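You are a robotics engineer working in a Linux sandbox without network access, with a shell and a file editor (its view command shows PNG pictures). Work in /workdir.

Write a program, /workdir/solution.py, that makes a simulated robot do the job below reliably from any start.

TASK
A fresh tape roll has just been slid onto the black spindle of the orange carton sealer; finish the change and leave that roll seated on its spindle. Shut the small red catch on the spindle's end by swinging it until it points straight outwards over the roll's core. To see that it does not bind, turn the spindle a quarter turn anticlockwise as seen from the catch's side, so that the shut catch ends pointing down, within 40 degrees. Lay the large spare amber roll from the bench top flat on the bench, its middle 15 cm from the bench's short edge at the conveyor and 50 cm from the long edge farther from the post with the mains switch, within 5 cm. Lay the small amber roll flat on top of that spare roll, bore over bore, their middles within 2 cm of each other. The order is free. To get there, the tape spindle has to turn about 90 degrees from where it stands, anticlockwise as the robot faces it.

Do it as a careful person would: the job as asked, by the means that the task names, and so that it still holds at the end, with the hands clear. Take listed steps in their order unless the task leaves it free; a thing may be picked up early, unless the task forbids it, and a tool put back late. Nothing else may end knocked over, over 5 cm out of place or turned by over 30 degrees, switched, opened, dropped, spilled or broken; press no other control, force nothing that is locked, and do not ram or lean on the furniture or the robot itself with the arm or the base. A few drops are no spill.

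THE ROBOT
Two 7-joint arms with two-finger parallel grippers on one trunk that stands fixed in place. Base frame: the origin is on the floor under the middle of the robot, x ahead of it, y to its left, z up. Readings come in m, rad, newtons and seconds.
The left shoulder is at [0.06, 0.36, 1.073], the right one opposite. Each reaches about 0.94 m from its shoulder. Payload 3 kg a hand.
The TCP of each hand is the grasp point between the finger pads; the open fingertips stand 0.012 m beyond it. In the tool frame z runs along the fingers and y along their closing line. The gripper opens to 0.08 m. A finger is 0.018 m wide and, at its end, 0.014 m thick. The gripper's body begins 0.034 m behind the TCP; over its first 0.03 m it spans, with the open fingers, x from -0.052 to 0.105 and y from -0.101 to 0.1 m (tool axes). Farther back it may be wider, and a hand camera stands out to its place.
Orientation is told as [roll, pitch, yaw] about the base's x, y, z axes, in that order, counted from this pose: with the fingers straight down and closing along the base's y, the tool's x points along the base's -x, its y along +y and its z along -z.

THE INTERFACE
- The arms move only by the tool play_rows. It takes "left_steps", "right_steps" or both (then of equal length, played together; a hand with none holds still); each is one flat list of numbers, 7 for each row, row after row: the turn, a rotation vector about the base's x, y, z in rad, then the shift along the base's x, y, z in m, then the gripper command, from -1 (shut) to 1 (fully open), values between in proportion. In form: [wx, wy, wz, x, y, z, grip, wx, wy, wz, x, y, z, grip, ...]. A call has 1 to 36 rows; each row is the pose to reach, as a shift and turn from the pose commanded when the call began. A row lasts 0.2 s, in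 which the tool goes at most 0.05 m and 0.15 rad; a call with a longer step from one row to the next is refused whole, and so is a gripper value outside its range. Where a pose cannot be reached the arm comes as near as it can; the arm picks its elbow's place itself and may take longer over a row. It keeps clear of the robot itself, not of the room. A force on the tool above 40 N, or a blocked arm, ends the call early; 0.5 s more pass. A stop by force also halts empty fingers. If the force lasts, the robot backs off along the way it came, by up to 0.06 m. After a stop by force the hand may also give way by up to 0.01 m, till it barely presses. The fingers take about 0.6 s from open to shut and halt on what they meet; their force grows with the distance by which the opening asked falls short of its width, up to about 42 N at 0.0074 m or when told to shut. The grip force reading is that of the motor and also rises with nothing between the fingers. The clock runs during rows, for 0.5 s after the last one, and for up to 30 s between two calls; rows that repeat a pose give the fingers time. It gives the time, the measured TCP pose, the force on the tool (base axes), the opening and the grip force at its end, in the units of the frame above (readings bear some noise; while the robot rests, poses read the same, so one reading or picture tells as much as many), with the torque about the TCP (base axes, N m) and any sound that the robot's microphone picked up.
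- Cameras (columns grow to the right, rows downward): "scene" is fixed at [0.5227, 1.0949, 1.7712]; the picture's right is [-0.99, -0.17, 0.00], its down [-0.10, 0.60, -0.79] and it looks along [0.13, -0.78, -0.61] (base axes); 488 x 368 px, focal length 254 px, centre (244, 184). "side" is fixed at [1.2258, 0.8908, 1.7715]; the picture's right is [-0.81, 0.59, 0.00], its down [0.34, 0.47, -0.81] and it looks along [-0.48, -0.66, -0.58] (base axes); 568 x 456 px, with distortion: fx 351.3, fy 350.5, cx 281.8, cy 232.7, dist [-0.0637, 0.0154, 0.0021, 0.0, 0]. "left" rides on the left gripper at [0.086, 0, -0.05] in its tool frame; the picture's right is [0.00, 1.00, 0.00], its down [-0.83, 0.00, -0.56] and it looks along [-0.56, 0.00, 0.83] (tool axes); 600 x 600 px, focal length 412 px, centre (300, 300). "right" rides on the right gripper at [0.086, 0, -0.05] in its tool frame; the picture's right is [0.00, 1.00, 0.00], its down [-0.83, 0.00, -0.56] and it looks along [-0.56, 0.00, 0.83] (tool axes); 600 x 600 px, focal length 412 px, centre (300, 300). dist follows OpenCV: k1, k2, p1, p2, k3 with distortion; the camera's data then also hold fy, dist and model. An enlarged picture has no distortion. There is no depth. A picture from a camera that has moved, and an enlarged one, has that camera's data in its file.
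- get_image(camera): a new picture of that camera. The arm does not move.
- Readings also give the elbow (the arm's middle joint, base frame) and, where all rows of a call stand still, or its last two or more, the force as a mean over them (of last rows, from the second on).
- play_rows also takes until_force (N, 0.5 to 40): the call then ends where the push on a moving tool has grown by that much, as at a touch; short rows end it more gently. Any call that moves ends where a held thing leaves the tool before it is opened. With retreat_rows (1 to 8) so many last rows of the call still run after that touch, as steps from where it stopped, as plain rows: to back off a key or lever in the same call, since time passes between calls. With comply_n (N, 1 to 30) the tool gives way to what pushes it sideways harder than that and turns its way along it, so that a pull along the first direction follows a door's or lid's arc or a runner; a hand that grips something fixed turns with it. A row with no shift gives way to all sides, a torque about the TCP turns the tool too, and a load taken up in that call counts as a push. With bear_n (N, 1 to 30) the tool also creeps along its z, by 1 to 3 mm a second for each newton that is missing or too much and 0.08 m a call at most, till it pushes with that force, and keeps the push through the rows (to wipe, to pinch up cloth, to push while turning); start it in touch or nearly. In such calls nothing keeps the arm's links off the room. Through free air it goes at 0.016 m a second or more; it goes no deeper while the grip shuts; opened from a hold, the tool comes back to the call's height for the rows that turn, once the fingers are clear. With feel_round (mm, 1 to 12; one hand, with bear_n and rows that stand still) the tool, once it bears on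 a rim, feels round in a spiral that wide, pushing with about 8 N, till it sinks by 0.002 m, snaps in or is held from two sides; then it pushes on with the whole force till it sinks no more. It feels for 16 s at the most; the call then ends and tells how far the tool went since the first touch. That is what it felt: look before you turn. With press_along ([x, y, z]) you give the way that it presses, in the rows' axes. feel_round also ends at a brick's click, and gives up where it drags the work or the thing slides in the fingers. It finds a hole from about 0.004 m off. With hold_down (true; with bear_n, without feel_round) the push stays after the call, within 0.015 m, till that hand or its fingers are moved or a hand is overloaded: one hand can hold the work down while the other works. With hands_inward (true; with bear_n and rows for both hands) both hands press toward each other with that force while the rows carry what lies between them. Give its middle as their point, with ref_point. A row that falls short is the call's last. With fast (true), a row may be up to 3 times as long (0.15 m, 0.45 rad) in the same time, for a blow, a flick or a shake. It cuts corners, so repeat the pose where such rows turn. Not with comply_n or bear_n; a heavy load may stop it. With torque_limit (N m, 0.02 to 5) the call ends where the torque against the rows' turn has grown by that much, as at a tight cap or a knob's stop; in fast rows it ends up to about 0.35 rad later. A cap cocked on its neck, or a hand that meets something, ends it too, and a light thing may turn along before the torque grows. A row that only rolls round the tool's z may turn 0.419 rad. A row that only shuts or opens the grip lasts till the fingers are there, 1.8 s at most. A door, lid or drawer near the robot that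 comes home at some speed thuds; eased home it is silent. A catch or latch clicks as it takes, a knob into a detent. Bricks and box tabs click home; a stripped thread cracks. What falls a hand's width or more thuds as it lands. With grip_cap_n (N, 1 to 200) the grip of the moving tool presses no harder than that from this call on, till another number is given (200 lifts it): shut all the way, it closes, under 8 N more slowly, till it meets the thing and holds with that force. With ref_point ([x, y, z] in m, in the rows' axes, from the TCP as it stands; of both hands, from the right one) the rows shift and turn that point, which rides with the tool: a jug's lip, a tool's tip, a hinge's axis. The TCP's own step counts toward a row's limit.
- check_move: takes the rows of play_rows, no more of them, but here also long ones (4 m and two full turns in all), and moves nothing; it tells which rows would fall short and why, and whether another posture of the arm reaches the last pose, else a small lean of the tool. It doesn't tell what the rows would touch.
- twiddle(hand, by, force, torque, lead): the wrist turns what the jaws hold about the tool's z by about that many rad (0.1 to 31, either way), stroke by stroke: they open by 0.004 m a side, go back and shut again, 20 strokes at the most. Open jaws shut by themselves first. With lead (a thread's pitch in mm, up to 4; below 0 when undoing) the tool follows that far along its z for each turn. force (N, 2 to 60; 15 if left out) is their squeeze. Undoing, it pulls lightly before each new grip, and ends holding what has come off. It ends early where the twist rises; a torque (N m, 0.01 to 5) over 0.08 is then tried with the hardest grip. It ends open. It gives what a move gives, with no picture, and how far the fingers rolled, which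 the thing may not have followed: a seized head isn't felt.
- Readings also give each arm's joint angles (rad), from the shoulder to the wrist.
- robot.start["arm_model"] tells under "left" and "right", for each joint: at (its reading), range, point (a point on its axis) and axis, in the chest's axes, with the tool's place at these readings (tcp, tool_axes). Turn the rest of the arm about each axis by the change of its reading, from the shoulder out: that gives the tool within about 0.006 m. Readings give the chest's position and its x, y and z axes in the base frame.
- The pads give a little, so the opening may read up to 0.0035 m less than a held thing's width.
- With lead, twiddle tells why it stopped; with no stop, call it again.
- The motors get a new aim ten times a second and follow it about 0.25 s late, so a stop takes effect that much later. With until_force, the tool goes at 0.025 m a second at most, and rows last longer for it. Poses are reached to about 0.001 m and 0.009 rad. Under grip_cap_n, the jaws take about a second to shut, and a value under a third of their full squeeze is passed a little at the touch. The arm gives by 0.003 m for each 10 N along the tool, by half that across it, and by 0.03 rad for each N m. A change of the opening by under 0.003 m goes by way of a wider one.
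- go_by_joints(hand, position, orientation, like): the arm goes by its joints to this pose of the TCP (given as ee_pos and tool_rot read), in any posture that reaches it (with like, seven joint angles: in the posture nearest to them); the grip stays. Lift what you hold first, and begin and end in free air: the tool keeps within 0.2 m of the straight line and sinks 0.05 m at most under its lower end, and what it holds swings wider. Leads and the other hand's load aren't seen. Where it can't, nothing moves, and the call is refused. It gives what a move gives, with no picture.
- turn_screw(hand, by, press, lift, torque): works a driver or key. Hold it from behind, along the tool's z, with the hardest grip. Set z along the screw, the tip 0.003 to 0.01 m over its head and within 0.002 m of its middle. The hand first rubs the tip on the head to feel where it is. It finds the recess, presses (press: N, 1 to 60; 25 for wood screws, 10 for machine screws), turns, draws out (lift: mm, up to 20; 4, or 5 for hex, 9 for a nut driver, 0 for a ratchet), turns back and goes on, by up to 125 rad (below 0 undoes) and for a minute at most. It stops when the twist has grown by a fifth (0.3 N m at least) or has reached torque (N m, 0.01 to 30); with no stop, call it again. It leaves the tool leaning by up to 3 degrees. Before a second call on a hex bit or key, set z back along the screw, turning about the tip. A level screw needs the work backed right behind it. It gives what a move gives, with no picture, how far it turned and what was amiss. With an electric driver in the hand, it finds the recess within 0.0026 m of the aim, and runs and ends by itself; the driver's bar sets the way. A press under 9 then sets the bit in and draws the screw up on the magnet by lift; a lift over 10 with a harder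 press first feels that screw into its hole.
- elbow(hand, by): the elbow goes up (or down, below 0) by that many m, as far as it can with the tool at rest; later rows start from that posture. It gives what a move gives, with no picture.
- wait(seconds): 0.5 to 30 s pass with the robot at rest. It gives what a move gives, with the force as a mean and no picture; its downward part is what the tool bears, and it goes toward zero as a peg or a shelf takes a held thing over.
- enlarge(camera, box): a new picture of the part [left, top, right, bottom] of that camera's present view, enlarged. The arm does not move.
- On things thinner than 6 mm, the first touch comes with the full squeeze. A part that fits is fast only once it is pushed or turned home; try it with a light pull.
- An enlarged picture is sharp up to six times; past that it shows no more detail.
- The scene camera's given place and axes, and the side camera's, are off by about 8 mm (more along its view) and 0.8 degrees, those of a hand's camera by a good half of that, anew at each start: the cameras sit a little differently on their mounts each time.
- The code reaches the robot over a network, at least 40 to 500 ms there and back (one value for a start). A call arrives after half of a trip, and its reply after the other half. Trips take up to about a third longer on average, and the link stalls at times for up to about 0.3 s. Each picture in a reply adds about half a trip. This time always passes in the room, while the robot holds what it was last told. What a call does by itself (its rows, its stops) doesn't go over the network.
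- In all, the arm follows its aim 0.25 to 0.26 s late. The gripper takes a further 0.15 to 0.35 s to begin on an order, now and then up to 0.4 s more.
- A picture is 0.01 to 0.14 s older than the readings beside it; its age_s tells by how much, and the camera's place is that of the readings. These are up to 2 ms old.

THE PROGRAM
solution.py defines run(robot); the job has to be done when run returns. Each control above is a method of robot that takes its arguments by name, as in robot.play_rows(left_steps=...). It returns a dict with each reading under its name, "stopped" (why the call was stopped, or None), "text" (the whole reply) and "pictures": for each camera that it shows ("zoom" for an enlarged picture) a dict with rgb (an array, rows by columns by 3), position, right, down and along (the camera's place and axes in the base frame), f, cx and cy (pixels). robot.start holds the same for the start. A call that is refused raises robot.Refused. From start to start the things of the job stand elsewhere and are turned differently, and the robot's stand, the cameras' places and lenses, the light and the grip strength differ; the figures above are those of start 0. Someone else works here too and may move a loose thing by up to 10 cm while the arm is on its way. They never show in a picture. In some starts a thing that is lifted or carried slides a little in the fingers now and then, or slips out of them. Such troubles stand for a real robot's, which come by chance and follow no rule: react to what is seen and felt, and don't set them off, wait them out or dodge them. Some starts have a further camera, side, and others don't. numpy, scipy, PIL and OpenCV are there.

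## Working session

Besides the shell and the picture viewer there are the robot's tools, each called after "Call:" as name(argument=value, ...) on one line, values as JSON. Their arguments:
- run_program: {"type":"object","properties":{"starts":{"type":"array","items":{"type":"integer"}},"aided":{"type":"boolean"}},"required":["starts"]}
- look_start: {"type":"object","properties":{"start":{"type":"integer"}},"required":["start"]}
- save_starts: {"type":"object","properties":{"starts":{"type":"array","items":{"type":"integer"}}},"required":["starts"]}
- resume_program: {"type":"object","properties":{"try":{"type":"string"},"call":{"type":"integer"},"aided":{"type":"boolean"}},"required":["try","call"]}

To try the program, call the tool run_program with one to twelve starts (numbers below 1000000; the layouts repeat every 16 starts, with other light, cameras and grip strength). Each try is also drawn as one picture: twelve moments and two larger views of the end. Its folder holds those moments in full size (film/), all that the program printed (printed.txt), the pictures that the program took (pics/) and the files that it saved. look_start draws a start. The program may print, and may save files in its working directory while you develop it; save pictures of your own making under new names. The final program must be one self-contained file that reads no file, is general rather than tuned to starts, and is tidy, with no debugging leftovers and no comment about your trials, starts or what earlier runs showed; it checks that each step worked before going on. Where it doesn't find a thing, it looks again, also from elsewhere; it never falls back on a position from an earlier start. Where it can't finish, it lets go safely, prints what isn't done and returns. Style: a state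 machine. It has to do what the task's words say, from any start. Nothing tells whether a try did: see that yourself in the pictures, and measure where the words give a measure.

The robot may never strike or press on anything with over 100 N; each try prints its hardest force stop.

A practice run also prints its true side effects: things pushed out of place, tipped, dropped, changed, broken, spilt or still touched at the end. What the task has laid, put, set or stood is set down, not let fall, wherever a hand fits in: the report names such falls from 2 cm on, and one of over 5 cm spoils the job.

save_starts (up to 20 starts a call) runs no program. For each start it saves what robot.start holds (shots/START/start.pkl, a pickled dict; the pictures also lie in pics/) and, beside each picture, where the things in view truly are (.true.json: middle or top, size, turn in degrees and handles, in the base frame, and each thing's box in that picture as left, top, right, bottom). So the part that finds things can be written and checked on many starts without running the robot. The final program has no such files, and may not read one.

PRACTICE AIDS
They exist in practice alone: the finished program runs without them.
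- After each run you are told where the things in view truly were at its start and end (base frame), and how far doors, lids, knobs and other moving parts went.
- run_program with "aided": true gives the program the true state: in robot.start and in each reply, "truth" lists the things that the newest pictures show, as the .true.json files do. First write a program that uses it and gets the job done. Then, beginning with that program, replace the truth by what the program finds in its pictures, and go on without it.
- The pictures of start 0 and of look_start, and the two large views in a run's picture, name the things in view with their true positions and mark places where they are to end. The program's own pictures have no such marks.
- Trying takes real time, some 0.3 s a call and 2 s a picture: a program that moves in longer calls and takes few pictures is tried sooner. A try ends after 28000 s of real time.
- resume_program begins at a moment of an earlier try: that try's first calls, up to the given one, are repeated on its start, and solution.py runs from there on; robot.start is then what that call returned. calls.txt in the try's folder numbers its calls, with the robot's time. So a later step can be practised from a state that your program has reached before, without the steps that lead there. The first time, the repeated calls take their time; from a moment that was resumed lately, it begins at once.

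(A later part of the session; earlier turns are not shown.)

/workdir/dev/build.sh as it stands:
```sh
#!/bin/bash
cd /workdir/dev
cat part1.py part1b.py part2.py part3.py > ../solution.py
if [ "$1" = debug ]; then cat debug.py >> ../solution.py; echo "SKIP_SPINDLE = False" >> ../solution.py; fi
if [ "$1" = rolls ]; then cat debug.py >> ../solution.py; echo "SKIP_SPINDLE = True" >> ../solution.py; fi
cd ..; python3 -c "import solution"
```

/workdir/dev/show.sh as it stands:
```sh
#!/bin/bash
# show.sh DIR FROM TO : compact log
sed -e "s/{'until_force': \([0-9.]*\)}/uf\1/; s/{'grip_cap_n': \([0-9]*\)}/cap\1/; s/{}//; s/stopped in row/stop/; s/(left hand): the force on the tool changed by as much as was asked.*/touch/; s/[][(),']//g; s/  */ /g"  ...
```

Call:
run_program(starts=[1,17], aided=true)

```text
start 1: the program ran to its end; ended at 103 s after 47 calls; force stops 0; side effects: none; picture: runs/016_start1/film.png
truly, at the start (base frame, m): tape roll catch middle [0.825, -0.359, 1.318], turned to 100.0 degrees (shut 0.0, open 120.0); tape spindle middle [0.874, -0.379, 1.311], turned to 0.0 degrees (shut 0.0, open 360.0); spare machine tape roll middle [0.66, 0.408, 0.74], turned 98.0 degrees; hand tape roll middle [0.694, 0.685, 0.74], turned -37.0 degrees; mains isolator middle [0.317, 0.07, 1.125], turned to 45.0 degrees (shut -45.0, open 45.0)
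truly, at the end (base frame, m): tape roll catch middle [0.825, -0.38, 1.281], turned to 0.1 degrees (shut 0.0, open 120.0); tape spindle middle [0.874, -0.379, 1.311], turned to 90.4 degrees (shut 0.0, open 360.0); spare machine tape roll middle [0.66, 0.408, 0.74], turned 98.0 degrees; hand tape roll middle [0.694, 0.685, 0.74], turned -37.0 degrees; large tape roll middle [0.872, -0.379, 1.309], turned 90.0 degrees; pressure wheel middle [0.726, -0.416, 0.946], turned to 0.0 degrees (shut 0.0, open 360.0); pressure wheel middle [0.726, -0.536, 0.946], turned to 0.0 degrees (shut 0.0, open 360.0)
truly, parts that move: tape roll catch turns from 0 (shut) to 120 (open) degrees: 100 at the start, -0 to 100 on the way, 0.1 at the end; tape spindle turns from 0 (shut) to 360 (open) degrees: 0 at the start, -0.3 to 90.4 on the way, 90.4 at the end; mains isolator turns from -45 (shut) to 45 (open) degrees: 45 at the start, 45 to 45 on the way, 45 at the end; pressure wheel turns from 0 (shut) to 360 (open) degrees: 0 at the start, 0 to 0 on the way, 0 at the end; pressure wheel turns from 0 (shut) to 360 (open) degrees: 0 at the start, 0 to 0 on the way, 0 at the end; sprung roller arm slides from 0 (shut) to 20 (open) mm: -0 at the start, -0 to -0 on the way, -0 at the end; tape applying roller turns from 0 (shut) to 360 (open) degrees: 0 at the start, 0 to 0 on the way, 0 at the end; pressure wheel turns from 0 (shut) to 360 (open) degrees: 0 at the start, 0 to 0 on the way, 0 at the end

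start 17: the program ran to its end; ended at 102 s after 47 calls; force stops 0; side effects: none; picture: runs/016_start17/film.png
truly, at the start (base frame, m): tape roll catch middle [0.825, -0.359, 1.318], turned to 100.0 degrees (shut 0.0, open 120.0); tape spindle middle [0.874, -0.379, 1.311], turned to 0.0 degrees (shut 0.0, open 360.0); spare machine tape roll middle [0.66, 0.408, 0.74], turned 98.0 degrees; hand tape roll middle [0.694, 0.685, 0.74], turned -37.0 degrees; mains isolator middle [0.317, 0.07, 1.125], turned to 45.0 degrees (shut -45.0, open 45.0)
truly, at the end (base frame, m): tape roll catch middle [0.825, -0.38, 1.281], turned to 0.0 degrees (shut 0.0, open 120.0); tape spindle middle [0.874, -0.379, 1.311], turned to 91.2 degrees (shut 0.0, open 360.0); spare machine tape roll middle [0.66, 0.408, 0.74], turned 98.0 degrees; hand tape roll middle [0.694, 0.685, 0.74], turned -37.0 degrees; large tape roll middle [0.872, -0.38, 1.309], turned 90.0 degrees; pressure wheel middle [0.726, -0.416, 0.946], turned to 0.0 degrees (shut 0.0, open 360.0); pressure wheel middle [0.726, -0.536, 0.946], turned to 0.0 degrees (shut 0.0, open 360.0)
truly, parts that move: tape roll catch turns from 0 (shut) to 120 (open) degrees: 100 at the start, -0 to 100.6 on the way, 0 at the end; tape spindle turns from 0 (shut) to 360 (open) degrees: 0 at the start, -0.1 to 91.2 on the way, 91.2 at the end; mains isolator turns from -45 (shut) to 45 (open) degrees: 45 at the start, 45 to 45 on the way, 45 at the end; pressure wheel turns from 0 (shut) to 360 (open) degrees: 0 at the start, 0 to 0 on the way, 0 at the end; pressure wheel turns from 0 (shut) to 360 (open) degrees: 0 at the start, 0 to 0 on the way, 0 at the end; pressure wheel turns from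 0 (shut) to 360 (open) degrees: 0 at the start, 0 to 0 on the way, 0 at the end; sprung roller arm slides from 0 (shut) to 20 (open) mm: -0 at the start, -0 to -0 on the way, -0 at the end; tape applying roller turns from 0 (shut) to 360 (open) degrees: 0 at the start, 0 to 0 on the way, 0 at the end
```

```bash
cd /workdir/dev; for s in 1 17; do ./show.sh ../runs/016_start$s 16 42 | cut -c1-120; done
```

```text
shut_catch
 r 43.4 8 0.7638 -0.3563 1.3173 F 0.4 -0.4 0.1 M -0.01 0.03 -0.02 gap 0.0219 q7 -1.59 
 r 46.2 11 uf5 0.8138 -0.3541 1.3164 F -0.5 0.5 0.3 M 0.0 0.01 0.01 gap 0.0219 q7 -1.625 
 r 48.0 4 0.8137 -0.3554 1.3163 F -1.1 -2.1 -0.2 M -0.01 -0.01 -0.05 gap 0.0121 q7 -1.618 
 r 49.4 4 0.813 -0.3566 1.316 F -2.8 -5.0 -0.5 M 0.01 0.02 -0.01 gap 0.0097 q7 -1.618 
 r 51.0 4 0.8133 -0.3584 1.3156 F -4.2 -8.7 -0.4 M -0.08 -0.07 -0.02 gap 0.006 q7 -1.634 
 r 52.7 4 0.8133 -0.3584 1.3156 F -3.1 -6.6 0.5 M 0.0 -0.5 -0.02 gap 0.0059 q7 -1.632 
 r 53.7 2 0.8133 -0.3584 1.3156 F -3.9 -5.8 0.3 M -0.01 0.53 0.12 gap 0.0059 q7 -1.632 
 r 58.1 19 uf18 0.8132 -0.3524 1.3107 F -1.9 -6.0 -0.8 M 0.06 0.1 -0.1 gap 0.0059 q7 -2.686 heard: click
 r 60.3 4 0.8132 -0.3525 1.3107 F -0.4 0.0 -1.4 M -0.02 -0.02 0.05 gap 0.022 q7 -2.684 
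 r 61.8 4 0.753 -0.3495 1.313 F 0.6 -0.4 0.1 M 0.03 0.04 -0.03 gap 0.022 q7 -2.498 
inspect
 r 64.4 10 0.7305 -0.3705 1.3124 F 1.0 -0.8 -0.3 M 0.01 -0.02 0.0 gap 0.0798 q7 -2.14 
 r 69.0 19 0.7307 -0.3857 1.3171 F 0.3 0.4 0.5 M 0.01 -0.02 0.03 gap 0.0798 q7 -1.115 
 = 0.8481 -0.3788 1.3082 181.55755717726845 -0.2633993154990846
turn_spindle
 r 72.4 11 0.7628 -0.3523 1.3076 F -0.2 -0.3 0.5 M -0.04 0.0 0.02 gap 0.0224 q7 -0.41 
 r 75.5 12 uf5 0.8137 -0.3495 1.3053 F -0.4 0.5 0.6 M -0.02 0.02 0.0 gap 0.0224 q7 -0.44 
 r 77.3 4 0.8137 -0.3492 1.3059 F 0.8 0.9 2.7 M -0.01 -0.01 -0.02 gap 0.0126 q7 -0.442 
 r 78.9 4 0.8137 -0.3491 1.3071 F 1.1 0.0 3.9 M -0.06 -0.03 0.02 gap 0.0081 q7 -0.443 
 r 80.3 4 0.8137 -0.3489 1.3066 F 0.8 -0.2 2.3 M -0.04 -0.08 0.01 gap 0.006 q7 -0.457 
 r 86.5 4 0.8135 -0.3489 1.3065 F 0.2 -0.1 3.0 M -0.09 -0.08 0.0 gap 0.006 q7 -0.457 
 r 87.5 2 0.8135 -0.3489 1.3065 F 0.2 0.9 1.1 M -0.06 -0.08 0.02 gap 0.006 q7 -0.457 
 r 91.6 17 uf18 0.8136 -0.3796 1.2799 F -2.7 5.0 0.1 M -0.05 0.62 0.01 gap 0.0059 q7 -1.377 
 r 93.8 4 0.8136 -0.3796 1.2799 F 0.4 -0.5 0.1 M -0.01 0.0 0.01 gap 0.0218 q7 -1.377 
 r 95.2 4 0.7547 -0.3852 1.2829 F -0.4 -0.4 -0.3 M 0.01 -0.01 0.0 gap 0.0218 q7 -1.293 
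inspect
shut_catch
 r 45.2 8 0.7647 -0.3564 1.3172 F -0.2 0.3 1.0 M -0.02 0.02 0.0 gap 0.0216 q7 -1.559 
 r 48.1 11 uf5 0.8132 -0.3552 1.3167 F 0.1 1.0 0.8 M 0.04 0.0 0.03 gap 0.0216 q7 -1.618 
 r 50.0 4 0.8131 -0.3556 1.3167 F 0.8 -0.5 -0.4 M 0.0 0.0 -0.01 gap 0.0116 q7 -1.618 
 r 51.4 4 0.8129 -0.3575 1.3165 F -2.2 -4.8 -0.9 M -0.02 0.0 0.01 gap 0.0083 q7 -1.618 
 r 53.5 4 0.8133 -0.3585 1.3159 F -1.2 -6.0 0.7 M 0.0 -0.01 -0.04 gap 0.0061 q7 -1.62 
 r 55.4 4 0.8133 -0.3585 1.3159 F -1.8 -6.5 0.3 M -0.05 0.48 0.13 gap 0.006 q7 -1.618 
 r 56.5 2 0.8133 -0.3585 1.3158 F 0.6 -4.7 -0.3 M -0.02 -0.49 -0.07 gap 0.006 q7 -1.618 
 r 61.0 19 uf18 0.8132 -0.3522 1.3104 F -2.7 -3.2 -0.3 M 0.12 -0.11 -0.49 gap 0.006 q7 -2.684 heard: click
 r 62.9 4 0.8133 -0.3499 1.3113 F 0.1 0.0 0.1 M 0.0 -0.02 0.02 gap 0.0221 q7 -2.688 
 r 64.3 4 0.7515 -0.3499 1.3108 F -0.2 0.1 -0.2 M 0.03 0.01 -0.02 gap 0.0221 q7 -2.491 
inspect
 r 67.0 10 0.7331 -0.3723 1.3163 F -0.2 -0.4 0.3 M -0.01 -0.01 0.02 gap 0.0799 q7 -2.135 
 r 71.8 19 0.7302 -0.3852 1.317 F 0.2 0.4 0.0 M -0.01 0.03 -0.02 gap 0.0799 q7 -1.105 
 = 0.8488 -0.3792 1.3085 181.09369287299123 -1.0719963667010202
turn_spindle
 r 75.7 11 0.7647 -0.3502 1.307 F 0.0 0.2 0.4 M 0.01 -0.01 0.0 gap 0.0222 q7 -0.438 
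 r 78.5 11 uf5 0.8144 -0.3512 1.3075 F -1.2 0.4 -0.1 M -0.03 -0.01 -0.02 gap 0.0222 q7 -0.475 
 r 80.4 4 0.8145 -0.3516 1.3075 F -0.2 0.8 0.2 M -0.01 -0.03 0.01 gap 0.0119 q7 -0.471 
 r 81.9 4 0.8143 -0.3518 1.3081 F 0.2 0.1 1.9 M -0.04 0.02 -0.03 gap 0.0086 q7 -0.473 
 r 83.4 4 0.8144 -0.3516 1.3085 F 1.1 0.8 2.2 M -0.02 -0.01 0.02 gap 0.0061 q7 -0.471 
 r 85.3 4 0.8144 -0.3516 1.3084 F 0.6 0.1 3.2 M -0.07 0.07 0.14 gap 0.006 q7 -0.473 
 r 86.3 2 0.8144 -0.3516 1.3084 F 0.0 -0.8 2.3 M -0.01 -0.02 -0.03 gap 0.006 q7 -0.473 
 r 90.4 17 uf18 0.8145 -0.3801 1.2829 F 0.3 2.8 4.7 M -0.06 0.52 -0.15 gap 0.006 q7 -1.391 
 r 92.7 4 0.8145 -0.38 1.2829 F 0.0 -0.2 1.1 M 0.0 -0.04 -0.03 gap 0.0218 q7 -1.391 
 r 94.2 4 0.7543 -0.3814 1.2814 F 0.5 0.3 -0.4 M 0.0 0.02 0.01 gap 0.0218 q7 -1.297 
inspect
```

```bash
cd /workdir/dev && ./build.sh && grep -n "FIN_MIDDLE, \|RollJob.run\|grip_cap" ../solution.py; wc -l ../solution.py; for d in ../runs/014_start*; do echo "$(basename $d): $(grep -A0 '^   = ' $d/log.txt | grep -o 'hold \[[^]]*\]' | tr -s ' ' | sed 's/hold //' | awk '{printf "%s", $0}' | cut -c1-200)"; done
```

```text
712:        hold = self.spindle.pivot + [FIN_MIDDLE, 0, FIN_GRIP_HEIGHT] @ self.spindle.catch_axes
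1056 ../solution.py
014_start0: [0. 0. 0.][ 1.5 -0.9 0.5][ 0.7 -1. 1.5][ 1.1 -0.7 1.2][ 0.6 -0.9 1.8][0. 0. 0.][ 2.6 -0.7 0.6][ 2.6 -1. 0.4][ 2.7 -0.8 0.4][ 2.4 -0.8 0.5][ 2.6 -1.2 0.4]
014_start1: [0. 0. 0.][ 0.6 0.6 -0.6][ 0.7 0.5 -0.8][ 1.2 0. -0.9][ 0.7 -0.4 0.1][0. 0. 0.][-0.6 -0.6 -0.4][-0.8 -0.5 -0.2][-1.4 -0.2 -0. ][-1. -0.4 0. ][-1.1 -0.5 -0.6]
014_start11: [0. 0. 0.][ 0.5 -0.5 0.6][ 0.3 -0.5 0.2][ 0.6 -0.3 -0.4][ 0.7 -0.8 -0. ][0. 0. 0.][ 1. -1.5 -0.8][ 1.2 -1.3 -1.1][ 0.6 -1.2 -1. ][ 0.7 -0.9 -0.7][ 0.8 -1.3 -1.1]
014_start12: [0. 0. 0.][ 1.4 -1. -0. ][ 1.9 -1.4 0.1][ 1.4 -0.8 -0.1][ 1.4 -1.1 0.1][0. 0. 0.][ 1.7 -1.5 -0.8][ 1.5 -1.5 -0.7][ 1.1 -1.3 -0.7][ 0.8 -1.2 -0.4][ 0.9 -1. -0.4]
014_start13: [0. 0. 0.][ 0.4 -0.7 -1.1][-3. 0. 6.2][-3.7 0.8 7.1][-3.9 0.7 7.3][-4.1 1.1 7.5][0. 0. 0.][ 0.7 -1.1 -1. ][ 0.4 -1. -0.8][ 0.6 -1.2 -0.8][ 0.7 -1.1 -0.7][ 0.3 -1.2 -0.8]
014_start15: [0. 0. 0.][-0.1 -1.4 -0.2][-2.4 -0.1 4.5][-2.5 -0.4 3.8][-2.6 -0.3 3.3][-2.7 -0.9 3.9][0. 0. 0.][4.3 0.5 0.1][4.7 0.6 0.3][ 3.4 -1. -1. ][ 2.7 -0.7 -0.2][ 3. -1. -0.5]
014_start17: [0. 0. 0.][ 1.8 -1. 1. ][ 0.3 -0.8 1.8][ 0.7 -0.7 1.9][-0. -0.8 2.9][0. 0. 0.][ 1.4 -1.4 -0.1][ 1.2 -1.1 -0.6][ 1. -1.1 -0.5][ 0.9 -1.2 -0.5][ 1.2 -1.3 -1. ]
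014_start3: [0. 0. 0.][0.4 0.1 0.6][0. 0. 0.3][0.2 0.3 0.7][-0.3 0.1 0.8][0. 0. 0.][ 0.3 -0. 1.5][ 0.3 -0. 1.5][ 0.9 -0.1 1.4][ 0.8 -0.2 1.4][ 0.7 -0.2 1.4]
014_start4: [0. 0. 0.][ 0.5 -0.9 0.4][ 1.1 -0.7 1.3][ 0.7 -0.7 1.9][ 0.7 -0.9 1.7][0. 0. 0.][ 0.5 -1. -0.5][ 1.1 -0.9 -0.7][ 1.1 -1. -0.7][ 1. -1.2 -0.6][ 0.8 -1.3 -0.3]
014_start5: [0. 0. 0.][ 1.2 -0.5 -0.3][ 1.4 -0.9 -0.3][-1.8 -0.2 4.9][-1.4 0.2 4.6][0. 0. 0.][ 1.6 -0.8 -1.7][ 2. -0.6 -1.4][ 1.2 -0.6 -0.6][ 1.6 -0.4 -1. ][ 1.5 -0.5 -1. ]
014_start7: [0. 0. 0.][3.4 0.6 2.5][4.1 0.2 3. ][3.3 0.6 3.1][3.2 0.4 2.9][0. 0. 0.][1.8 0.4 0.4][2.4 0.1 0.3][2.6 0.3 0.1][2.4 0.3 0.6][2.4 0.6 0.4]
014_start9: [0. 0. 0.][ 0.4 2.2 -0.6][-0. 2.2 0.7][0.2 2.2 0.5][0.5 2.2 0.8][0. 0. 0.][1.5 2. 0.5][1.3 2. 0.4][0.5 2.1 0.3][0.6 1.9 0.1][ 0.5 2.1 -0.1]
```

Call:
run_program(starts=[100,101,102,103,104,105,106,107,108,109,110,111])

```text
start 100: the program ran to its end; ended at 248 s after 120 calls; force stops 0; side effects: none; picture: runs/017_start100/film.png
truly, at the start (base frame, m): tape roll catch middle [0.825, -0.359, 1.318], turned to 100.0 degrees (shut 0.0, open 120.0); tape spindle middle [0.874, -0.379, 1.311], turned to 0.0 degrees (shut 0.0, open 360.0); spare machine tape roll middle [0.733, 0.422, 0.74], turned 54.0 degrees; hand tape roll middle [0.654, 0.664, 0.74], turned 69.0 degrees; mains isolator middle [0.317, 0.07, 1.125], turned to 45.0 degrees (shut -45.0, open 45.0)
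truly, at the end (base frame, m): tape roll catch middle [0.825, -0.379, 1.281], turned to 0.0 degrees (shut 0.0, open 120.0); tape spindle middle [0.874, -0.379, 1.311], turned to 89.7 degrees (shut 0.0, open 360.0); spare machine tape roll middle [0.932, 0.467, 0.74], turned 55.0 degrees; hand tape roll middle [0.932, 0.466, 0.788], turned 71.0 degrees; large tape roll middle [0.873, -0.38, 1.309], turned 90.0 degrees; pressure wheel middle [0.726, -0.416, 0.946], turned to 0.0 degrees (shut 0.0, open 360.0); steel roller middle [0.854, 0.28, 0.691], turned to 0.0 degrees (shut 0.0, open 360.0); steel roller middle [0.854, 0.215, 0.691], turned to 0.0 degrees (shut 0.0, open 360.0)
truly, parts that move: tape roll catch turns from 0 (shut) to 120 (open) degrees: 100 at the start, -0 to 100 on the way, 0 at the end; tape spindle turns from 0 (shut) to 360 (open) degrees: 0 at the start, 0 to 89.7 on the way, 89.7 at the end; mains isolator turns from -45 (shut) to 45 (open) degrees: 45 at the start, 45 to 45 on the way, 45 at the end; pressure wheel turns from 0 (shut) to 360 (open) degrees: 0 at the start, 0 to 0 on the way, 0 at the end; pressure wheel turns from 0 (shut) to 360 (open) degrees: 0 at the start, 0 to 0 on the way, 0 at the end; pressure wheel turns from 0 (shut) to 360 (open) degrees: 0 at the start, 0 to 0 on the way, 0 at the end; sprung roller arm slides from 0 (shut) to 20 (open) mm: -0 at the start, -0 to -0 on the way, -0 at the end; tape applying roller turns from 0 (shut) to 360 (open) degrees: 0 at the start, 0 to 0 on the way, 0 at the end

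start 101: the program ran to its end; ended at 284 s after 117 calls; force stops 0; side effects: none; picture: runs/017_start101/film.png
truly, at the start (base frame, m): tape roll catch middle [0.775, -0.409, 1.318], turned to 100.0 degrees (shut 0.0, open 120.0); tape spindle middle [0.824, -0.429, 1.311], turned to 0.0 degrees (shut 0.0, open 360.0); spare machine tape roll middle [0.751, 0.445, 0.74], turned 180.0 degrees; hand tape roll middle [0.628, 0.674, 0.74], turned 52.0 degrees; mains isolator middle [0.267, 0.02, 1.125], turned to 45.0 degrees (shut -45.0, open 45.0)
truly, at the end (base frame, m): tape roll catch middle [0.775, -0.429, 1.281], turned to -0.0 degrees (shut 0.0, open 120.0); tape spindle middle [0.824, -0.429, 1.311], turned to 89.7 degrees (shut 0.0, open 360.0); spare machine tape roll middle [0.886, 0.417, 0.74], turned 179.0 degrees; hand tape roll middle [0.885, 0.415, 0.788], turned 54.0 degrees; large tape roll middle [0.822, -0.43, 1.309], turned 90.0 degrees; sprung roller arm middle [0.816, -0.536, 0.99], slid to -0.0 (shut 0.0, open 0.02); pressure wheel middle [0.676, -0.466, 0.946], turned to 0.0 degrees (shut 0.0, open 360.0); tape applying roller middle [0.819, -0.546, 0.976], turned to 0.0 degrees (shut 0.0, open 360.0); pressure wheel middle [0.676, -0.586, 0.946], turned to 0.0 degrees (shut 0.0, open 360.0); steel roller middle [0.804, 0.23, 0.691], turned to 0.0 degrees (shut 0.0, open 360.0); steel roller middle [0.804, 0.165, 0.691], turned to 0.0 degrees (shut 0.0, open 360.0)
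truly, parts that move: tape roll catch turns from 0 (shut) to 120 (open) degrees: 100 at the start, -0 to 100 on the way, -0 at the end; tape spindle turns from 0 (shut) to 360 (open) degrees: 0 at the start, 0 to 89.7 on the way, 89.7 at the end; mains isolator turns from -45 (shut) to 45 (open) degrees: 45 at the start, 45 to 45 on the way, 45 at the end; pressure wheel turns from 0 (shut) to 360 (open) degrees: 0 at the start, 0 to 0 on the way, 0 at the end; pressure wheel turns from 0 (shut) to 360 (open) degrees: 0 at the start, 0 to 0 on the way, 0 at the end; sprung roller arm slides from 0 (shut) to 20 (open) mm: -0 at the start, -0 to -0 on the way, -0 at the end; tape applying roller turns from 0 (shut) to 360 (open) degrees: 0 at the start, 0 to 0 on the way, 0 at the end; pressure wheel turns from 0 (shut) to 360 (open) degrees: 0 at the start, 0 to 0 on the way, 0 at the end

start 102: the program ran to its end; ended at 259 s after 120 calls; force stops 0; side effects: none; picture: runs/017_start102/film.png
truly, at the start (base frame, m): tape roll catch middle [0.825, -0.408, 1.318], turned to 100.0 degrees (shut 0.0, open 120.0); tape spindle middle [0.874, -0.429, 1.311], turned to 0.0 degrees (shut 0.0, open 360.0); spare machine tape roll middle [0.694, 0.502, 0.74], turned -50.0 degrees; hand tape roll middle [0.708, 0.752, 0.74], turned -177.0 degrees; mains isolator middle [0.317, 0.02, 1.125], turned to 45.0 degrees (shut -45.0, open 45.0)
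truly, at the end (base frame, m): tape roll catch middle [0.825, -0.429, 1.281], turned to 0.0 degrees (shut 0.0, open 120.0); tape spindle middle [0.874, -0.429, 1.311], turned to 90.7 degrees (shut 0.0, open 360.0); spare machine tape roll middle [0.924, 0.416, 0.74], turned -47.0 degrees; hand tape roll middle [0.924, 0.418, 0.788], turned 141.0 degrees; large tape roll middle [0.873, -0.429, 1.309], turned 90.0 degrees; pressure wheel middle [0.726, -0.466, 0.946], turned to 0.0 degrees (shut 0.0, open 360.0); steel roller middle [0.854, 0.23, 0.691], turned to 0.0 degrees (shut 0.0, open 360.0); steel roller middle [0.854, 0.165, 0.691], turned to 0.0 degrees (shut 0.0, open 360.0)
truly, parts that move: tape roll catch turns from 0 (shut) to 120 (open) degrees: 100 at the start, -0 to 102.6 on the way, 0 at the end; tape spindle turns from 0 (shut) to 360 (open) degrees: 0 at the start, 0 to 90.7 on the way, 90.7 at the end; mains isolator turns from -45 (shut) to 45 (open) degrees: 45 at the start, 45 to 45 on the way, 45 at the end; pressure wheel turns from 0 (shut) to 360 (open) degrees: 0 at the start, 0 to 0 on the way, 0 at the end; tape applying roller turns from 0 (shut) to 360 (open) degrees: 0 at the start, 0 to 0 on the way, 0 at the end; sprung roller arm slides from 0 (shut) to 20 (open) mm: -0 at the start, -0 to -0 on the way, -0 at the end; pressure wheel turns from 0 (shut) to 360 (open) degrees: 0 at the start, 0 to 0 on the way, 0 at the end; pressure wheel turns from 0 (shut) to 360 (open) degrees: 0 at the start, 0 to 0 on the way, 0 at the end

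start 103: the program ran to its end; ended at 238 s after 117 calls; force stops 0; side effects: none; picture: runs/017_start103/film.png
truly, at the start (base frame, m): tape roll catch middle [0.775, -0.409, 1.318], turned to 100.0 degrees (shut 0.0, open 120.0); tape spindle middle [0.824, -0.429, 1.311], turned to 0.0 degrees (shut 0.0, open 360.0); spare machine tape roll middle [0.681, 0.453, 0.74], turned -80.0 degrees; hand tape roll middle [0.665, 0.735, 0.74], turned 168.0 degrees; mains isolator middle [0.267, 0.02, 1.125], turned to 45.0 degrees (shut -45.0, open 45.0)
truly, at the end (base frame, m): tape roll catch middle [0.775, -0.43, 1.281], turned to 0.1 degrees (shut 0.0, open 120.0); tape spindle middle [0.824, -0.429, 1.311], turned to 91.2 degrees (shut 0.0, open 360.0); spare machine tape roll middle [0.88, 0.418, 0.74], turned -77.0 degrees; hand tape roll middle [0.879, 0.417, 0.788], turned 160.0 degrees; large tape roll middle [0.823, -0.43, 1.309], turned 90.0 degrees; pressure wheel middle [0.676, -0.466, 0.946], turned to 0.0 degrees (shut 0.0, open 360.0); tape applying roller middle [0.819, -0.546, 0.976], turned to 0.0 degrees (shut 0.0, open 360.0); pressure wheel middle [0.676, -0.586, 0.946], turned to 0.0 degrees (shut 0.0, open 360.0); steel roller middle [0.804, 0.23, 0.691], turned to 0.0 degrees (shut 0.0, open 360.0); steel roller middle [0.804, 0.165, 0.691], turned to 0.0 degrees (shut 0.0, open 360.0)
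truly, parts that move: tape roll catch turns from 0 (shut) to 120 (open) degrees: 100 at the start, 0 to 101.3 on the way, 0.1 at the end; tape spindle turns from 0 (shut) to 360 (open) degrees: 0 at the start, 0 to 91.2 on the way, 91.2 at the end; mains isolator turns from -45 (shut) to 45 (open) degrees: 45 at the start, 45 to 45 on the way, 45 at the end; pressure wheel turns from 0 (shut) to 360 (open) degrees: 0 at the start, 0 to 0 on the way, 0 at the end; pressure wheel turns from 0 (shut) to 360 (open) degrees: 0 at the start, 0 to 0 on the way, 0 at the end; tape applying roller turns from 0 (shut) to 360 (open) degrees: 0 at the start, 0 to 0 on the way, 0 at the end; pressure wheel turns from 0 (shut) to 360 (open) degrees: 0 at the start, 0 to 0 on the way, 0 at the end; sprung roller arm slides from 0 (shut) to 20 (open) mm: -0 at the start, -0 to -0 on the way, -0 at the end

start 104: the program ran to its end; ended at 240 s after 117 calls; force stops 0; side effects: none; picture: runs/017_start104/film.png
truly, at the start (base frame, m): tape roll catch middle [0.775, -0.409, 1.318], turned to 100.0 degrees (shut 0.0, open 120.0); tape spindle middle [0.824, -0.429, 1.311], turned to 0.0 degrees (shut 0.0, open 360.0); spare machine tape roll middle [0.66, 0.484, 0.74], turned -35.0 degrees; hand tape roll middle [0.613, 0.731, 0.74], turned -135.0 degrees; mains isolator middle [0.267, 0.02, 1.125], turned to 45.0 degrees (shut -45.0, open 45.0)
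truly, at the end (base frame, m): tape roll catch middle [0.775, -0.429, 1.281], turned to -0.0 degrees (shut 0.0, open 120.0); tape spindle middle [0.824, -0.429, 1.311], turned to 89.1 degrees (shut 0.0, open 360.0); spare machine tape roll middle [0.877, 0.417, 0.74], turned -36.0 degrees; hand tape roll middle [0.879, 0.416, 0.788], turned -131.0 degrees; large tape roll middle [0.823, -0.43, 1.309], turned 90.0 degrees; sprung roller arm middle [0.816, -0.536, 0.99], slid to -0.0 (shut 0.0, open 0.02); pressure wheel middle [0.676, -0.466, 0.946], turned to 0.0 degrees (shut 0.0, open 360.0); tape applying roller middle [0.819, -0.546, 0.976], turned to 0.0 degrees (shut 0.0, open 360.0); pressure wheel middle [0.676, -0.586, 0.946], turned to 0.0 degrees (shut 0.0, open 360.0); steel roller middle [0.804, 0.23, 0.691], turned to 0.0 degrees (shut 0.0, open 360.0); steel roller middle [0.804, 0.165, 0.691], turned to 0.0 degrees (shut 0.0, open 360.0)
truly, parts that move: tape roll catch turns from 0 (shut) to 120 (open) degrees: 100 at the start, -0 to 100.9 on the way, -0 at the end; tape spindle turns from 0 (shut) to 360 (open) degrees: 0 at the start, 0 to 89.1 on the way, 89.1 at the end; mains isolator turns from -45 (shut) to 45 (open) degrees: 45 at the start, 45 to 45 on the way, 45 at the end; pressure wheel turns from 0 (shut) to 360 (open) degrees: 0 at the start, 0 to 0 on the way, 0 at the end; pressure wheel turns from 0 (shut) to 360 (open) degrees: 0 at the start, 0 to 0 on the way, 0 at the end; sprung roller arm slides from 0 (shut) to 20 (open) mm: -0 at the start, -0 to -0 on the way, -0 at the end; tape applying roller turns from 0 (shut) to 360 (open) degrees: 0 at the start, 0 to 0 on the way, 0 at the end; pressure wheel turns from 0 (shut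) to 360 (open) degrees: 0 at the start, 0 to 0 on the way, 0 at the end

start 105: the program ran to its end; ended at 268 s after 120 calls; force stops 0; side effects: none; picture: runs/017_start105/film.png
truly, at the start (base frame, m): tape roll catch middle [0.775, -0.409, 1.318], turned to 100.0 degrees (shut 0.0, open 120.0); tape spindle middle [0.824, -0.429, 1.311], turned to 0.0 degrees (shut 0.0, open 360.0); spare machine tape roll middle [0.658, 0.377, 0.74], turned 90.0 degrees; hand tape roll middle [0.589, 0.58, 0.74], turned 95.0 degrees; mains isolator middle [0.267, 0.02, 1.125], turned to 45.0 degrees (shut -45.0, open 45.0)
truly, at the end (base frame, m): tape roll catch middle [0.775, -0.429, 1.281], turned to -0.0 degrees (shut 0.0, open 120.0); tape spindle middle [0.824, -0.429, 1.311], turned to 88.7 degrees (shut 0.0, open 360.0); spare machine tape roll middle [0.883, 0.417, 0.74], turned 89.0 degrees; hand tape roll middle [0.883, 0.417, 0.788], turned 103.0 degrees; large tape roll middle [0.823, -0.43, 1.309], turned 90.0 degrees; pressure wheel middle [0.676, -0.466, 0.946], turned to 0.0 degrees (shut 0.0, open 360.0); steel roller middle [0.804, 0.23, 0.691], turned to 0.0 degrees (shut 0.0, open 360.0); steel roller middle [0.804, 0.165, 0.691], turned to 0.0 degrees (shut 0.0, open 360.0)
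truly, parts that move: tape roll catch turns from 0 (shut) to 120 (open) degrees: 100 at the start, -0 to 100.5 on the way, -0 at the end; tape spindle turns from 0 (shut) to 360 (open) degrees: 0 at the start, 0 to 88.7 on the way, 88.7 at the end; mains isolator turns from -45 (shut) to 45 (open) degrees: 45 at the start, 45 to 45 on the way, 45 at the end; pressure wheel turns from 0 (shut) to 360 (open) degrees: 0 at the start, 0 to 0 on the way, 0 at the end; pressure wheel turns from 0 (shut) to 360 (open) degrees: 0 at the start, 0 to 0 on the way, 0 at the end; pressure wheel turns from 0 (shut) to 360 (open) degrees: 0 at the start, 0 to 0 on the way, 0 at the end; sprung roller arm slides from 0 (shut) to 20 (open) mm: -0 at the start, -0 to -0 on the way, -0 at the end; tape applying roller turns from 0 (shut) to 360 (open) degrees: 0 at the start, 0 to 0 on the way, 0 at the end

start 106: the program ran to its end; ended at 231 s after 116 calls; force stops 0; side effects: none; picture: runs/017_start106/film.png
truly, at the start (base frame, m): tape roll catch middle [0.775, -0.359, 1.318], turned to 100.0 degrees (shut 0.0, open 120.0); tape spindle middle [0.824, -0.379, 1.311], turned to 0.0 degrees (shut 0.0, open 360.0); spare machine tape roll middle [0.722, 0.446, 0.74], turned -129.0 degrees; hand tape roll middle [0.76, 0.713, 0.74], turned 96.0 degrees; mains isolator middle [0.267, 0.07, 1.125], turned to 45.0 degrees (shut -45.0, open 45.0)
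truly, at the end (base frame, m): tape roll catch middle [0.775, -0.38, 1.281], turned to 0.0 degrees (shut 0.0, open 120.0); tape spindle middle [0.824, -0.379, 1.311], turned to 90.2 degrees (shut 0.0, open 360.0); spare machine tape roll middle [0.878, 0.467, 0.74], turned -130.0 degrees; hand tape roll middle [0.877, 0.467, 0.788], turned 97.0 degrees; large tape roll middle [0.823, -0.38, 1.309], turned 90.0 degrees; pressure wheel middle [0.676, -0.416, 0.946], turned to 0.0 degrees (shut 0.0, open 360.0); tape applying roller middle [0.819, -0.496, 0.976], turned to 0.0 degrees (shut 0.0, open 360.0); pressure wheel middle [0.676, -0.536, 0.946], turned to 0.0 degrees (shut 0.0, open 360.0); steel roller middle [0.804, 0.28, 0.691], turned to 0.0 degrees (shut 0.0, open 360.0); steel roller middle [0.804, 0.215, 0.691], turned to 0.0 degrees (shut 0.0, open 360.0)
truly, parts that move: tape roll catch turns from 0 (shut) to 120 (open) degrees: 100 at the start, -0 to 100 on the way, 0 at the end; tape spindle turns from 0 (shut) to 360 (open) degrees: 0 at the start, 0 to 90.2 on the way, 90.2 at the end; mains isolator turns from -45 (shut) to 45 (open) degrees: 45 at the start, 45 to 45 on the way, 45 at the end; pressure wheel turns from 0 (shut) to 360 (open) degrees: 0 at the start, 0 to 0 on the way, 0 at the end; pressure wheel turns from 0 (shut) to 360 (open) degrees: 0 at the start, 0 to 0 on the way, 0 at the end; tape applying roller turns from 0 (shut) to 360 (open) degrees: 0 at the start, 0 to 0 on the way, 0 at the end; sprung roller arm slides from 0 (shut) to 20 (open) mm: -0 at the start, -0 to -0 on the way, -0 at the end; pressure wheel turns from 0 (shut) to 360 (open) degrees: 0 at the start, 0 to 0 on the way, 0 at the end

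start 107: the program ran to its end; ended at 267 s after 118 calls; force stops 0; side effects: none; picture: runs/017_start107/film.png
truly, at the start (base frame, m): tape roll catch middle [0.775, -0.408, 1.318], turned to 100.0 degrees (shut 0.0, open 120.0); tape spindle middle [0.824, -0.429, 1.311], turned to 0.0 degrees (shut 0.0, open 360.0); spare machine tape roll middle [0.712, 0.459, 0.74], turned -160.0 degrees; hand tape roll middle [0.611, 0.708, 0.74], turned 164.0 degrees; mains isolator middle [0.267, 0.02, 1.125], turned to 45.0 degrees (shut -45.0, open 45.0)
truly, at the end (base frame, m): tape roll catch middle [0.775, -0.43, 1.281], turned to -0.0 degrees (shut 0.0, open 120.0); tape spindle middle [0.824, -0.429, 1.311], turned to 90.9 degrees (shut 0.0, open 360.0); spare machine tape roll middle [0.882, 0.417, 0.74], turned -157.0 degrees; hand tape roll middle [0.881, 0.416, 0.788], turned 163.0 degrees; large tape roll middle [0.823, -0.429, 1.309], turned 90.0 degrees; pressure wheel middle [0.676, -0.466, 0.946], turned to 0.0 degrees (shut 0.0, open 360.0); tape applying roller middle [0.819, -0.545, 0.976], turned to 0.0 degrees (shut 0.0, open 360.0); pressure wheel middle [0.676, -0.585, 0.946], turned to 0.0 degrees (shut 0.0, open 360.0); steel roller middle [0.804, 0.23, 0.691], turned to 0.0 degrees (shut 0.0, open 360.0); steel roller middle [0.804, 0.165, 0.691], turned to 0.0 degrees (shut 0.0, open 360.0)
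truly, parts that move: tape roll catch turns from 0 (shut) to 120 (open) degrees: 100 at the start, -0 to 101.1 on the way, -0 at the end; tape spindle turns from 0 (shut) to 360 (open) degrees: 0 at the start, 0 to 90.9 on the way, 90.9 at the end; mains isolator turns from -45 (shut) to 45 (open) degrees: 45 at the start, 45 to 45 on the way, 45 at the end; pressure wheel turns from 0 (shut) to 360 (open) degrees: 0 at the start, 0 to 0 on the way, 0 at the end; pressure wheel turns from 0 (shut) to 360 (open) degrees: 0 at the start, 0 to 0 on the way, 0 at the end; tape applying roller turns from 0 (shut) to 360 (open) degrees: 0 at the start, 0 to 0 on the way, 0 at the end; pressure wheel turns from 0 (shut) to 360 (open) degrees: 0 at the start, 0 to 0 on the way, 0 at the end; sprung roller arm slides from 0 (shut) to 20 (open) mm: -0 at the start, -0 to -0 on the way, -0 at the end

start 108: the program ran to its end; ended at 248 s after 118 calls; force stops 0; side effects: none; picture: runs/017_start108/film.png
truly, at the start (base frame, m): tape roll catch middle [0.775, -0.409, 1.318], turned to 100.0 degrees (shut 0.0, open 120.0); tape spindle middle [0.824, -0.429, 1.311], turned to 0.0 degrees (shut 0.0, open 360.0); spare machine tape roll middle [0.633, 0.437, 0.74], turned -61.0 degrees; hand tape roll middle [0.614, 0.685, 0.74], turned -92.0 degrees; mains isolator middle [0.267, 0.02, 1.125], turned to 45.0 degrees (shut -45.0, open 45.0)
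truly, at the end (base frame, m): tape roll catch middle [0.775, -0.43, 1.281], turned to 0.1 degrees (shut 0.0, open 120.0); tape spindle middle [0.824, -0.429, 1.311], turned to 90.3 degrees (shut 0.0, open 360.0); spare machine tape roll middle [0.876, 0.418, 0.74], turned -57.0 degrees; hand tape roll middle [0.875, 0.419, 0.788], turned -91.0 degrees; large tape roll middle [0.823, -0.43, 1.309], turned 90.0 degrees; pressure wheel middle [0.676, -0.466, 0.946], turned to 0.0 degrees (shut 0.0, open 360.0); tape applying roller middle [0.819, -0.546, 0.976], turned to 0.0 degrees (shut 0.0, open 360.0); pressure wheel middle [0.676, -0.586, 0.946], turned to 0.0 degrees (shut 0.0, open 360.0); steel roller middle [0.804, 0.23, 0.691], turned to 0.0 degrees (shut 0.0, open 360.0); steel roller middle [0.804, 0.165, 0.691], turned to 0.0 degrees (shut 0.0, open 360.0)
truly, parts that move: tape roll catch turns from 0 (shut) to 120 (open) degrees: 100 at the start, -0 to 100.4 on the way, 0.1 at the end; tape spindle turns from 0 (shut) to 360 (open) degrees: 0 at the start, 0 to 90.3 on the way, 90.3 at the end; mains isolator turns from -45 (shut) to 45 (open) degrees: 45 at the start, 45 to 45 on the way, 45 at the end; pressure wheel turns from 0 (shut) to 360 (open) degrees: 0 at the start, 0 to 0 on the way, 0 at the end; pressure wheel turns from 0 (shut) to 360 (open) degrees: 0 at the start, 0 to 0 on the way, 0 at the end; tape applying roller turns from 0 (shut) to 360 (open) degrees: 0 at the start, 0 to 0 on the way, 0 at the end; pressure wheel turns from 0 (shut) to 360 (open) degrees: 0 at the start, 0 to 0 on the way, 0 at the end; sprung roller arm slides from 0 (shut) to 20 (open) mm: -0 at the start, -0 to -0 on the way, -0 at the end

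start 109: the program ran to its end; ended at 292 s after 120 calls; force stops 0; side effects: none; picture: runs/017_start109/film.png
truly, at the start (base frame, m): tape roll catch middle [0.775, -0.409, 1.318], turned to 100.0 degrees (shut 0.0, open 120.0); tape spindle middle [0.824, -0.429, 1.311], turned to 0.0 degrees (shut 0.0, open 360.0); spare machine tape roll middle [0.721, 0.423, 0.74], turned -3.0 degrees; hand tape roll middle [0.758, 0.695, 0.74], turned -173.0 degrees; mains isolator middle [0.267, 0.02, 1.125], turned to 45.0 degrees (shut -45.0, open 45.0)
truly, at the end (base frame, m): tape roll catch middle [0.775, -0.429, 1.281], turned to -0.0 degrees (shut 0.0, open 120.0); tape spindle middle [0.824, -0.429, 1.311], turned to 88.4 degrees (shut 0.0, open 360.0); spare machine tape roll middle [0.879, 0.416, 0.74], turned -2.0 degrees; hand tape roll middle [0.878, 0.416, 0.788], turned -171.0 degrees; large tape roll middle [0.823, -0.43, 1.309], turned 90.0 degrees; pressure wheel middle [0.676, -0.466, 0.946], turned to 0.0 degrees (shut 0.0, open 360.0); tape applying roller middle [0.819, -0.546, 0.976], turned to 0.0 degrees (shut 0.0, open 360.0); pressure wheel middle [0.676, -0.586, 0.946], turned to 0.0 degrees (shut 0.0, open 360.0); steel roller middle [0.804, 0.23, 0.691], turned to 0.0 degrees (shut 0.0, open 360.0); steel roller middle [0.804, 0.165, 0.691], turned to 0.0 degrees (shut 0.0, open 360.0)
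truly, parts that move: tape roll catch turns from 0 (shut) to 120 (open) degrees: 100 at the start, -0 to 100.2 on the way, -0 at the end; tape spindle turns from 0 (shut) to 360 (open) degrees: 0 at the start, 0 to 88.4 on the way, 88.4 at the end; mains isolator turns from -45 (shut) to 45 (open) degrees: 45 at the start, 45 to 45 on the way, 45 at the end; pressure wheel turns from 0 (shut) to 360 (open) degrees: 0 at the start, 0 to 0 on the way, 0 at the end; pressure wheel turns from 0 (shut) to 360 (open) degrees: 0 at the start, 0 to 0 on the way, 0 at the end; tape applying roller turns from 0 (shut) to 360 (open) degrees: 0 at the start, 0 to 0 on the way, 0 at the end; sprung roller arm slides from 0 (shut) to 20 (open) mm: -0 at the start, -0 to -0 on the way, -0 at the end; pressure wheel turns from 0 (shut) to 360 (open) degrees: 0 at the start, 0 to 0 on the way, 0 at the end

start 110: the program ran to its end; ended at 282 s after 124 calls; force stops 0; side effects: none; picture: runs/017_start110/film.png
truly, at the start (base frame, m): tape roll catch middle [0.775, -0.409, 1.318], turned to 100.0 degrees (shut 0.0, open 120.0); tape spindle middle [0.824, -0.429, 1.311], turned to 0.0 degrees (shut 0.0, open 360.0); spare machine tape roll middle [0.595, 0.398, 0.74], turned -35.0 degrees; hand tape roll middle [0.576, 0.666, 0.74], turned 92.0 degrees; mains isolator middle [0.267, 0.02, 1.125], turned to 45.0 degrees (shut -45.0, open 45.0)
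truly, at the end (base frame, m): tape roll catch middle [0.775, -0.43, 1.281], turned to 0.0 degrees (shut 0.0, open 120.0); tape spindle middle [0.824, -0.429, 1.311], turned to 90.5 degrees (shut 0.0, open 360.0); spare machine tape roll middle [0.885, 0.415, 0.74], turned -20.0 degrees; hand tape roll middle [0.883, 0.413, 0.788], turned 101.0 degrees; large tape roll middle [0.823, -0.43, 1.309], turned 90.0 degrees; pressure wheel middle [0.676, -0.466, 0.946], turned to 0.0 degrees (shut 0.0, open 360.0); tape applying roller middle [0.819, -0.546, 0.976], turned to 0.0 degrees (shut 0.0, open 360.0); pressure wheel middle [0.676, -0.586, 0.946], turned to 0.0 degrees (shut 0.0, open 360.0); steel roller middle [0.804, 0.23, 0.691], turned to 0.0 degrees (shut 0.0, open 360.0); steel roller middle [0.804, 0.165, 0.691], turned to 0.0 degrees (shut 0.0, open 360.0)
truly, parts that move: tape roll catch turns from 0 (shut) to 120 (open) degrees: 100 at the start, 0 to 101.2 on the way, 0 at the end; tape spindle turns from 0 (shut) to 360 (open) degrees: 0 at the start, 0 to 90.5 on the way, 90.5 at the end; mains isolator turns from -45 (shut) to 45 (open) degrees: 45 at the start, 45 to 45 on the way, 45 at the end; pressure wheel turns from 0 (shut) to 360 (open) degrees: 0 at the start, 0 to 0 on the way, 0 at the end; pressure wheel turns from 0 (shut) to 360 (open) degrees: 0 at the start, 0 to 0 on the way, 0 at the end; tape applying roller turns from 0 (shut) to 360 (open) degrees: 0 at the start, 0 to 0 on the way, 0 at the end; sprung roller arm slides from 0 (shut) to 20 (open) mm: -0 at the start, -0 to -0 on the way, -0 at the end; pressure wheel turns from 0 (shut) to 360 (open) degrees: 0 at the start, 0 to 0 on the way, 0 at the end

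start 111: the program ran to its end; ended at 286 s after 120 calls; force stops 0; side effects: none; picture: runs/017_start111/film.png
truly, at the start (base frame, m): tape roll catch middle [0.775, -0.408, 1.318], turned to 100.0 degrees (shut 0.0, open 120.0); tape spindle middle [0.824, -0.429, 1.311], turned to 0.0 degrees (shut 0.0, open 360.0); spare machine tape roll middle [0.612, 0.368, 0.74], turned -104.0 degrees; hand tape roll middle [0.539, 0.618, 0.74], turned 70.0 degrees; mains isolator middle [0.267, 0.02, 1.125], turned to 45.0 degrees (shut -45.0, open 45.0)
truly, at the end (base frame, m): tape roll catch middle [0.775, -0.43, 1.281], turned to 0.1 degrees (shut 0.0, open 120.0); tape spindle middle [0.824, -0.429, 1.311], turned to 91.5 degrees (shut 0.0, open 360.0); spare machine tape roll middle [0.881, 0.417, 0.74], turned -105.0 degrees; hand tape roll middle [0.881, 0.418, 0.788], turned -55.0 degrees; large tape roll middle [0.823, -0.429, 1.309], turned 90.0 degrees; pressure wheel middle [0.676, -0.466, 0.946], turned to 0.0 degrees (shut 0.0, open 360.0); steel roller middle [0.804, 0.23, 0.691], turned to 0.0 degrees (shut 0.0, open 360.0); steel roller middle [0.804, 0.165, 0.691], turned to 0.0 degrees (shut 0.0, open 360.0)
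truly, parts that move: tape roll catch turns from 0 (shut) to 120 (open) degrees: 100 at the start, -0 to 100 on the way, 0.1 at the end; tape spindle turns from 0 (shut) to 360 (open) degrees: 0 at the start, 0 to 91.5 on the way, 91.5 at the end; mains isolator turns from -45 (shut) to 45 (open) degrees: 45 at the start, 45 to 45 on the way, 45 at the end; pressure wheel turns from 0 (shut) to 360 (open) degrees: 0 at the start, 0 to 0 on the way, 0 at the end; pressure wheel turns from 0 (shut) to 360 (open) degrees: 0 at the start, 0 to 0 on the way, 0 at the end; pressure wheel turns from 0 (shut) to 360 (open) degrees: 0 at the start, 0 to 0 on the way, 0 at the end; sprung roller arm slides from 0 (shut) to 20 (open) mm: -0 at the start, -0 to -0 on the way, -0 at the end; tape applying roller turns from 0 (shut) to 360 (open) degrees: 0 at the start, 0 to 0 on the way, 0 at the end
```

```bash
cd /workdir; grep . runs/017_*/printed.txt
```

```text
(no output)
```

```bash
cd /workdir; cp solution.py dev/good_017.py; mkdir -p dev/bak017; cp dev/part*.py dev/bak017/; python3 -c "
from PIL import Image
im=Image.open('runs/017_start110/film.png');print(im.size)"
```

```text
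(1280, 1000)
```

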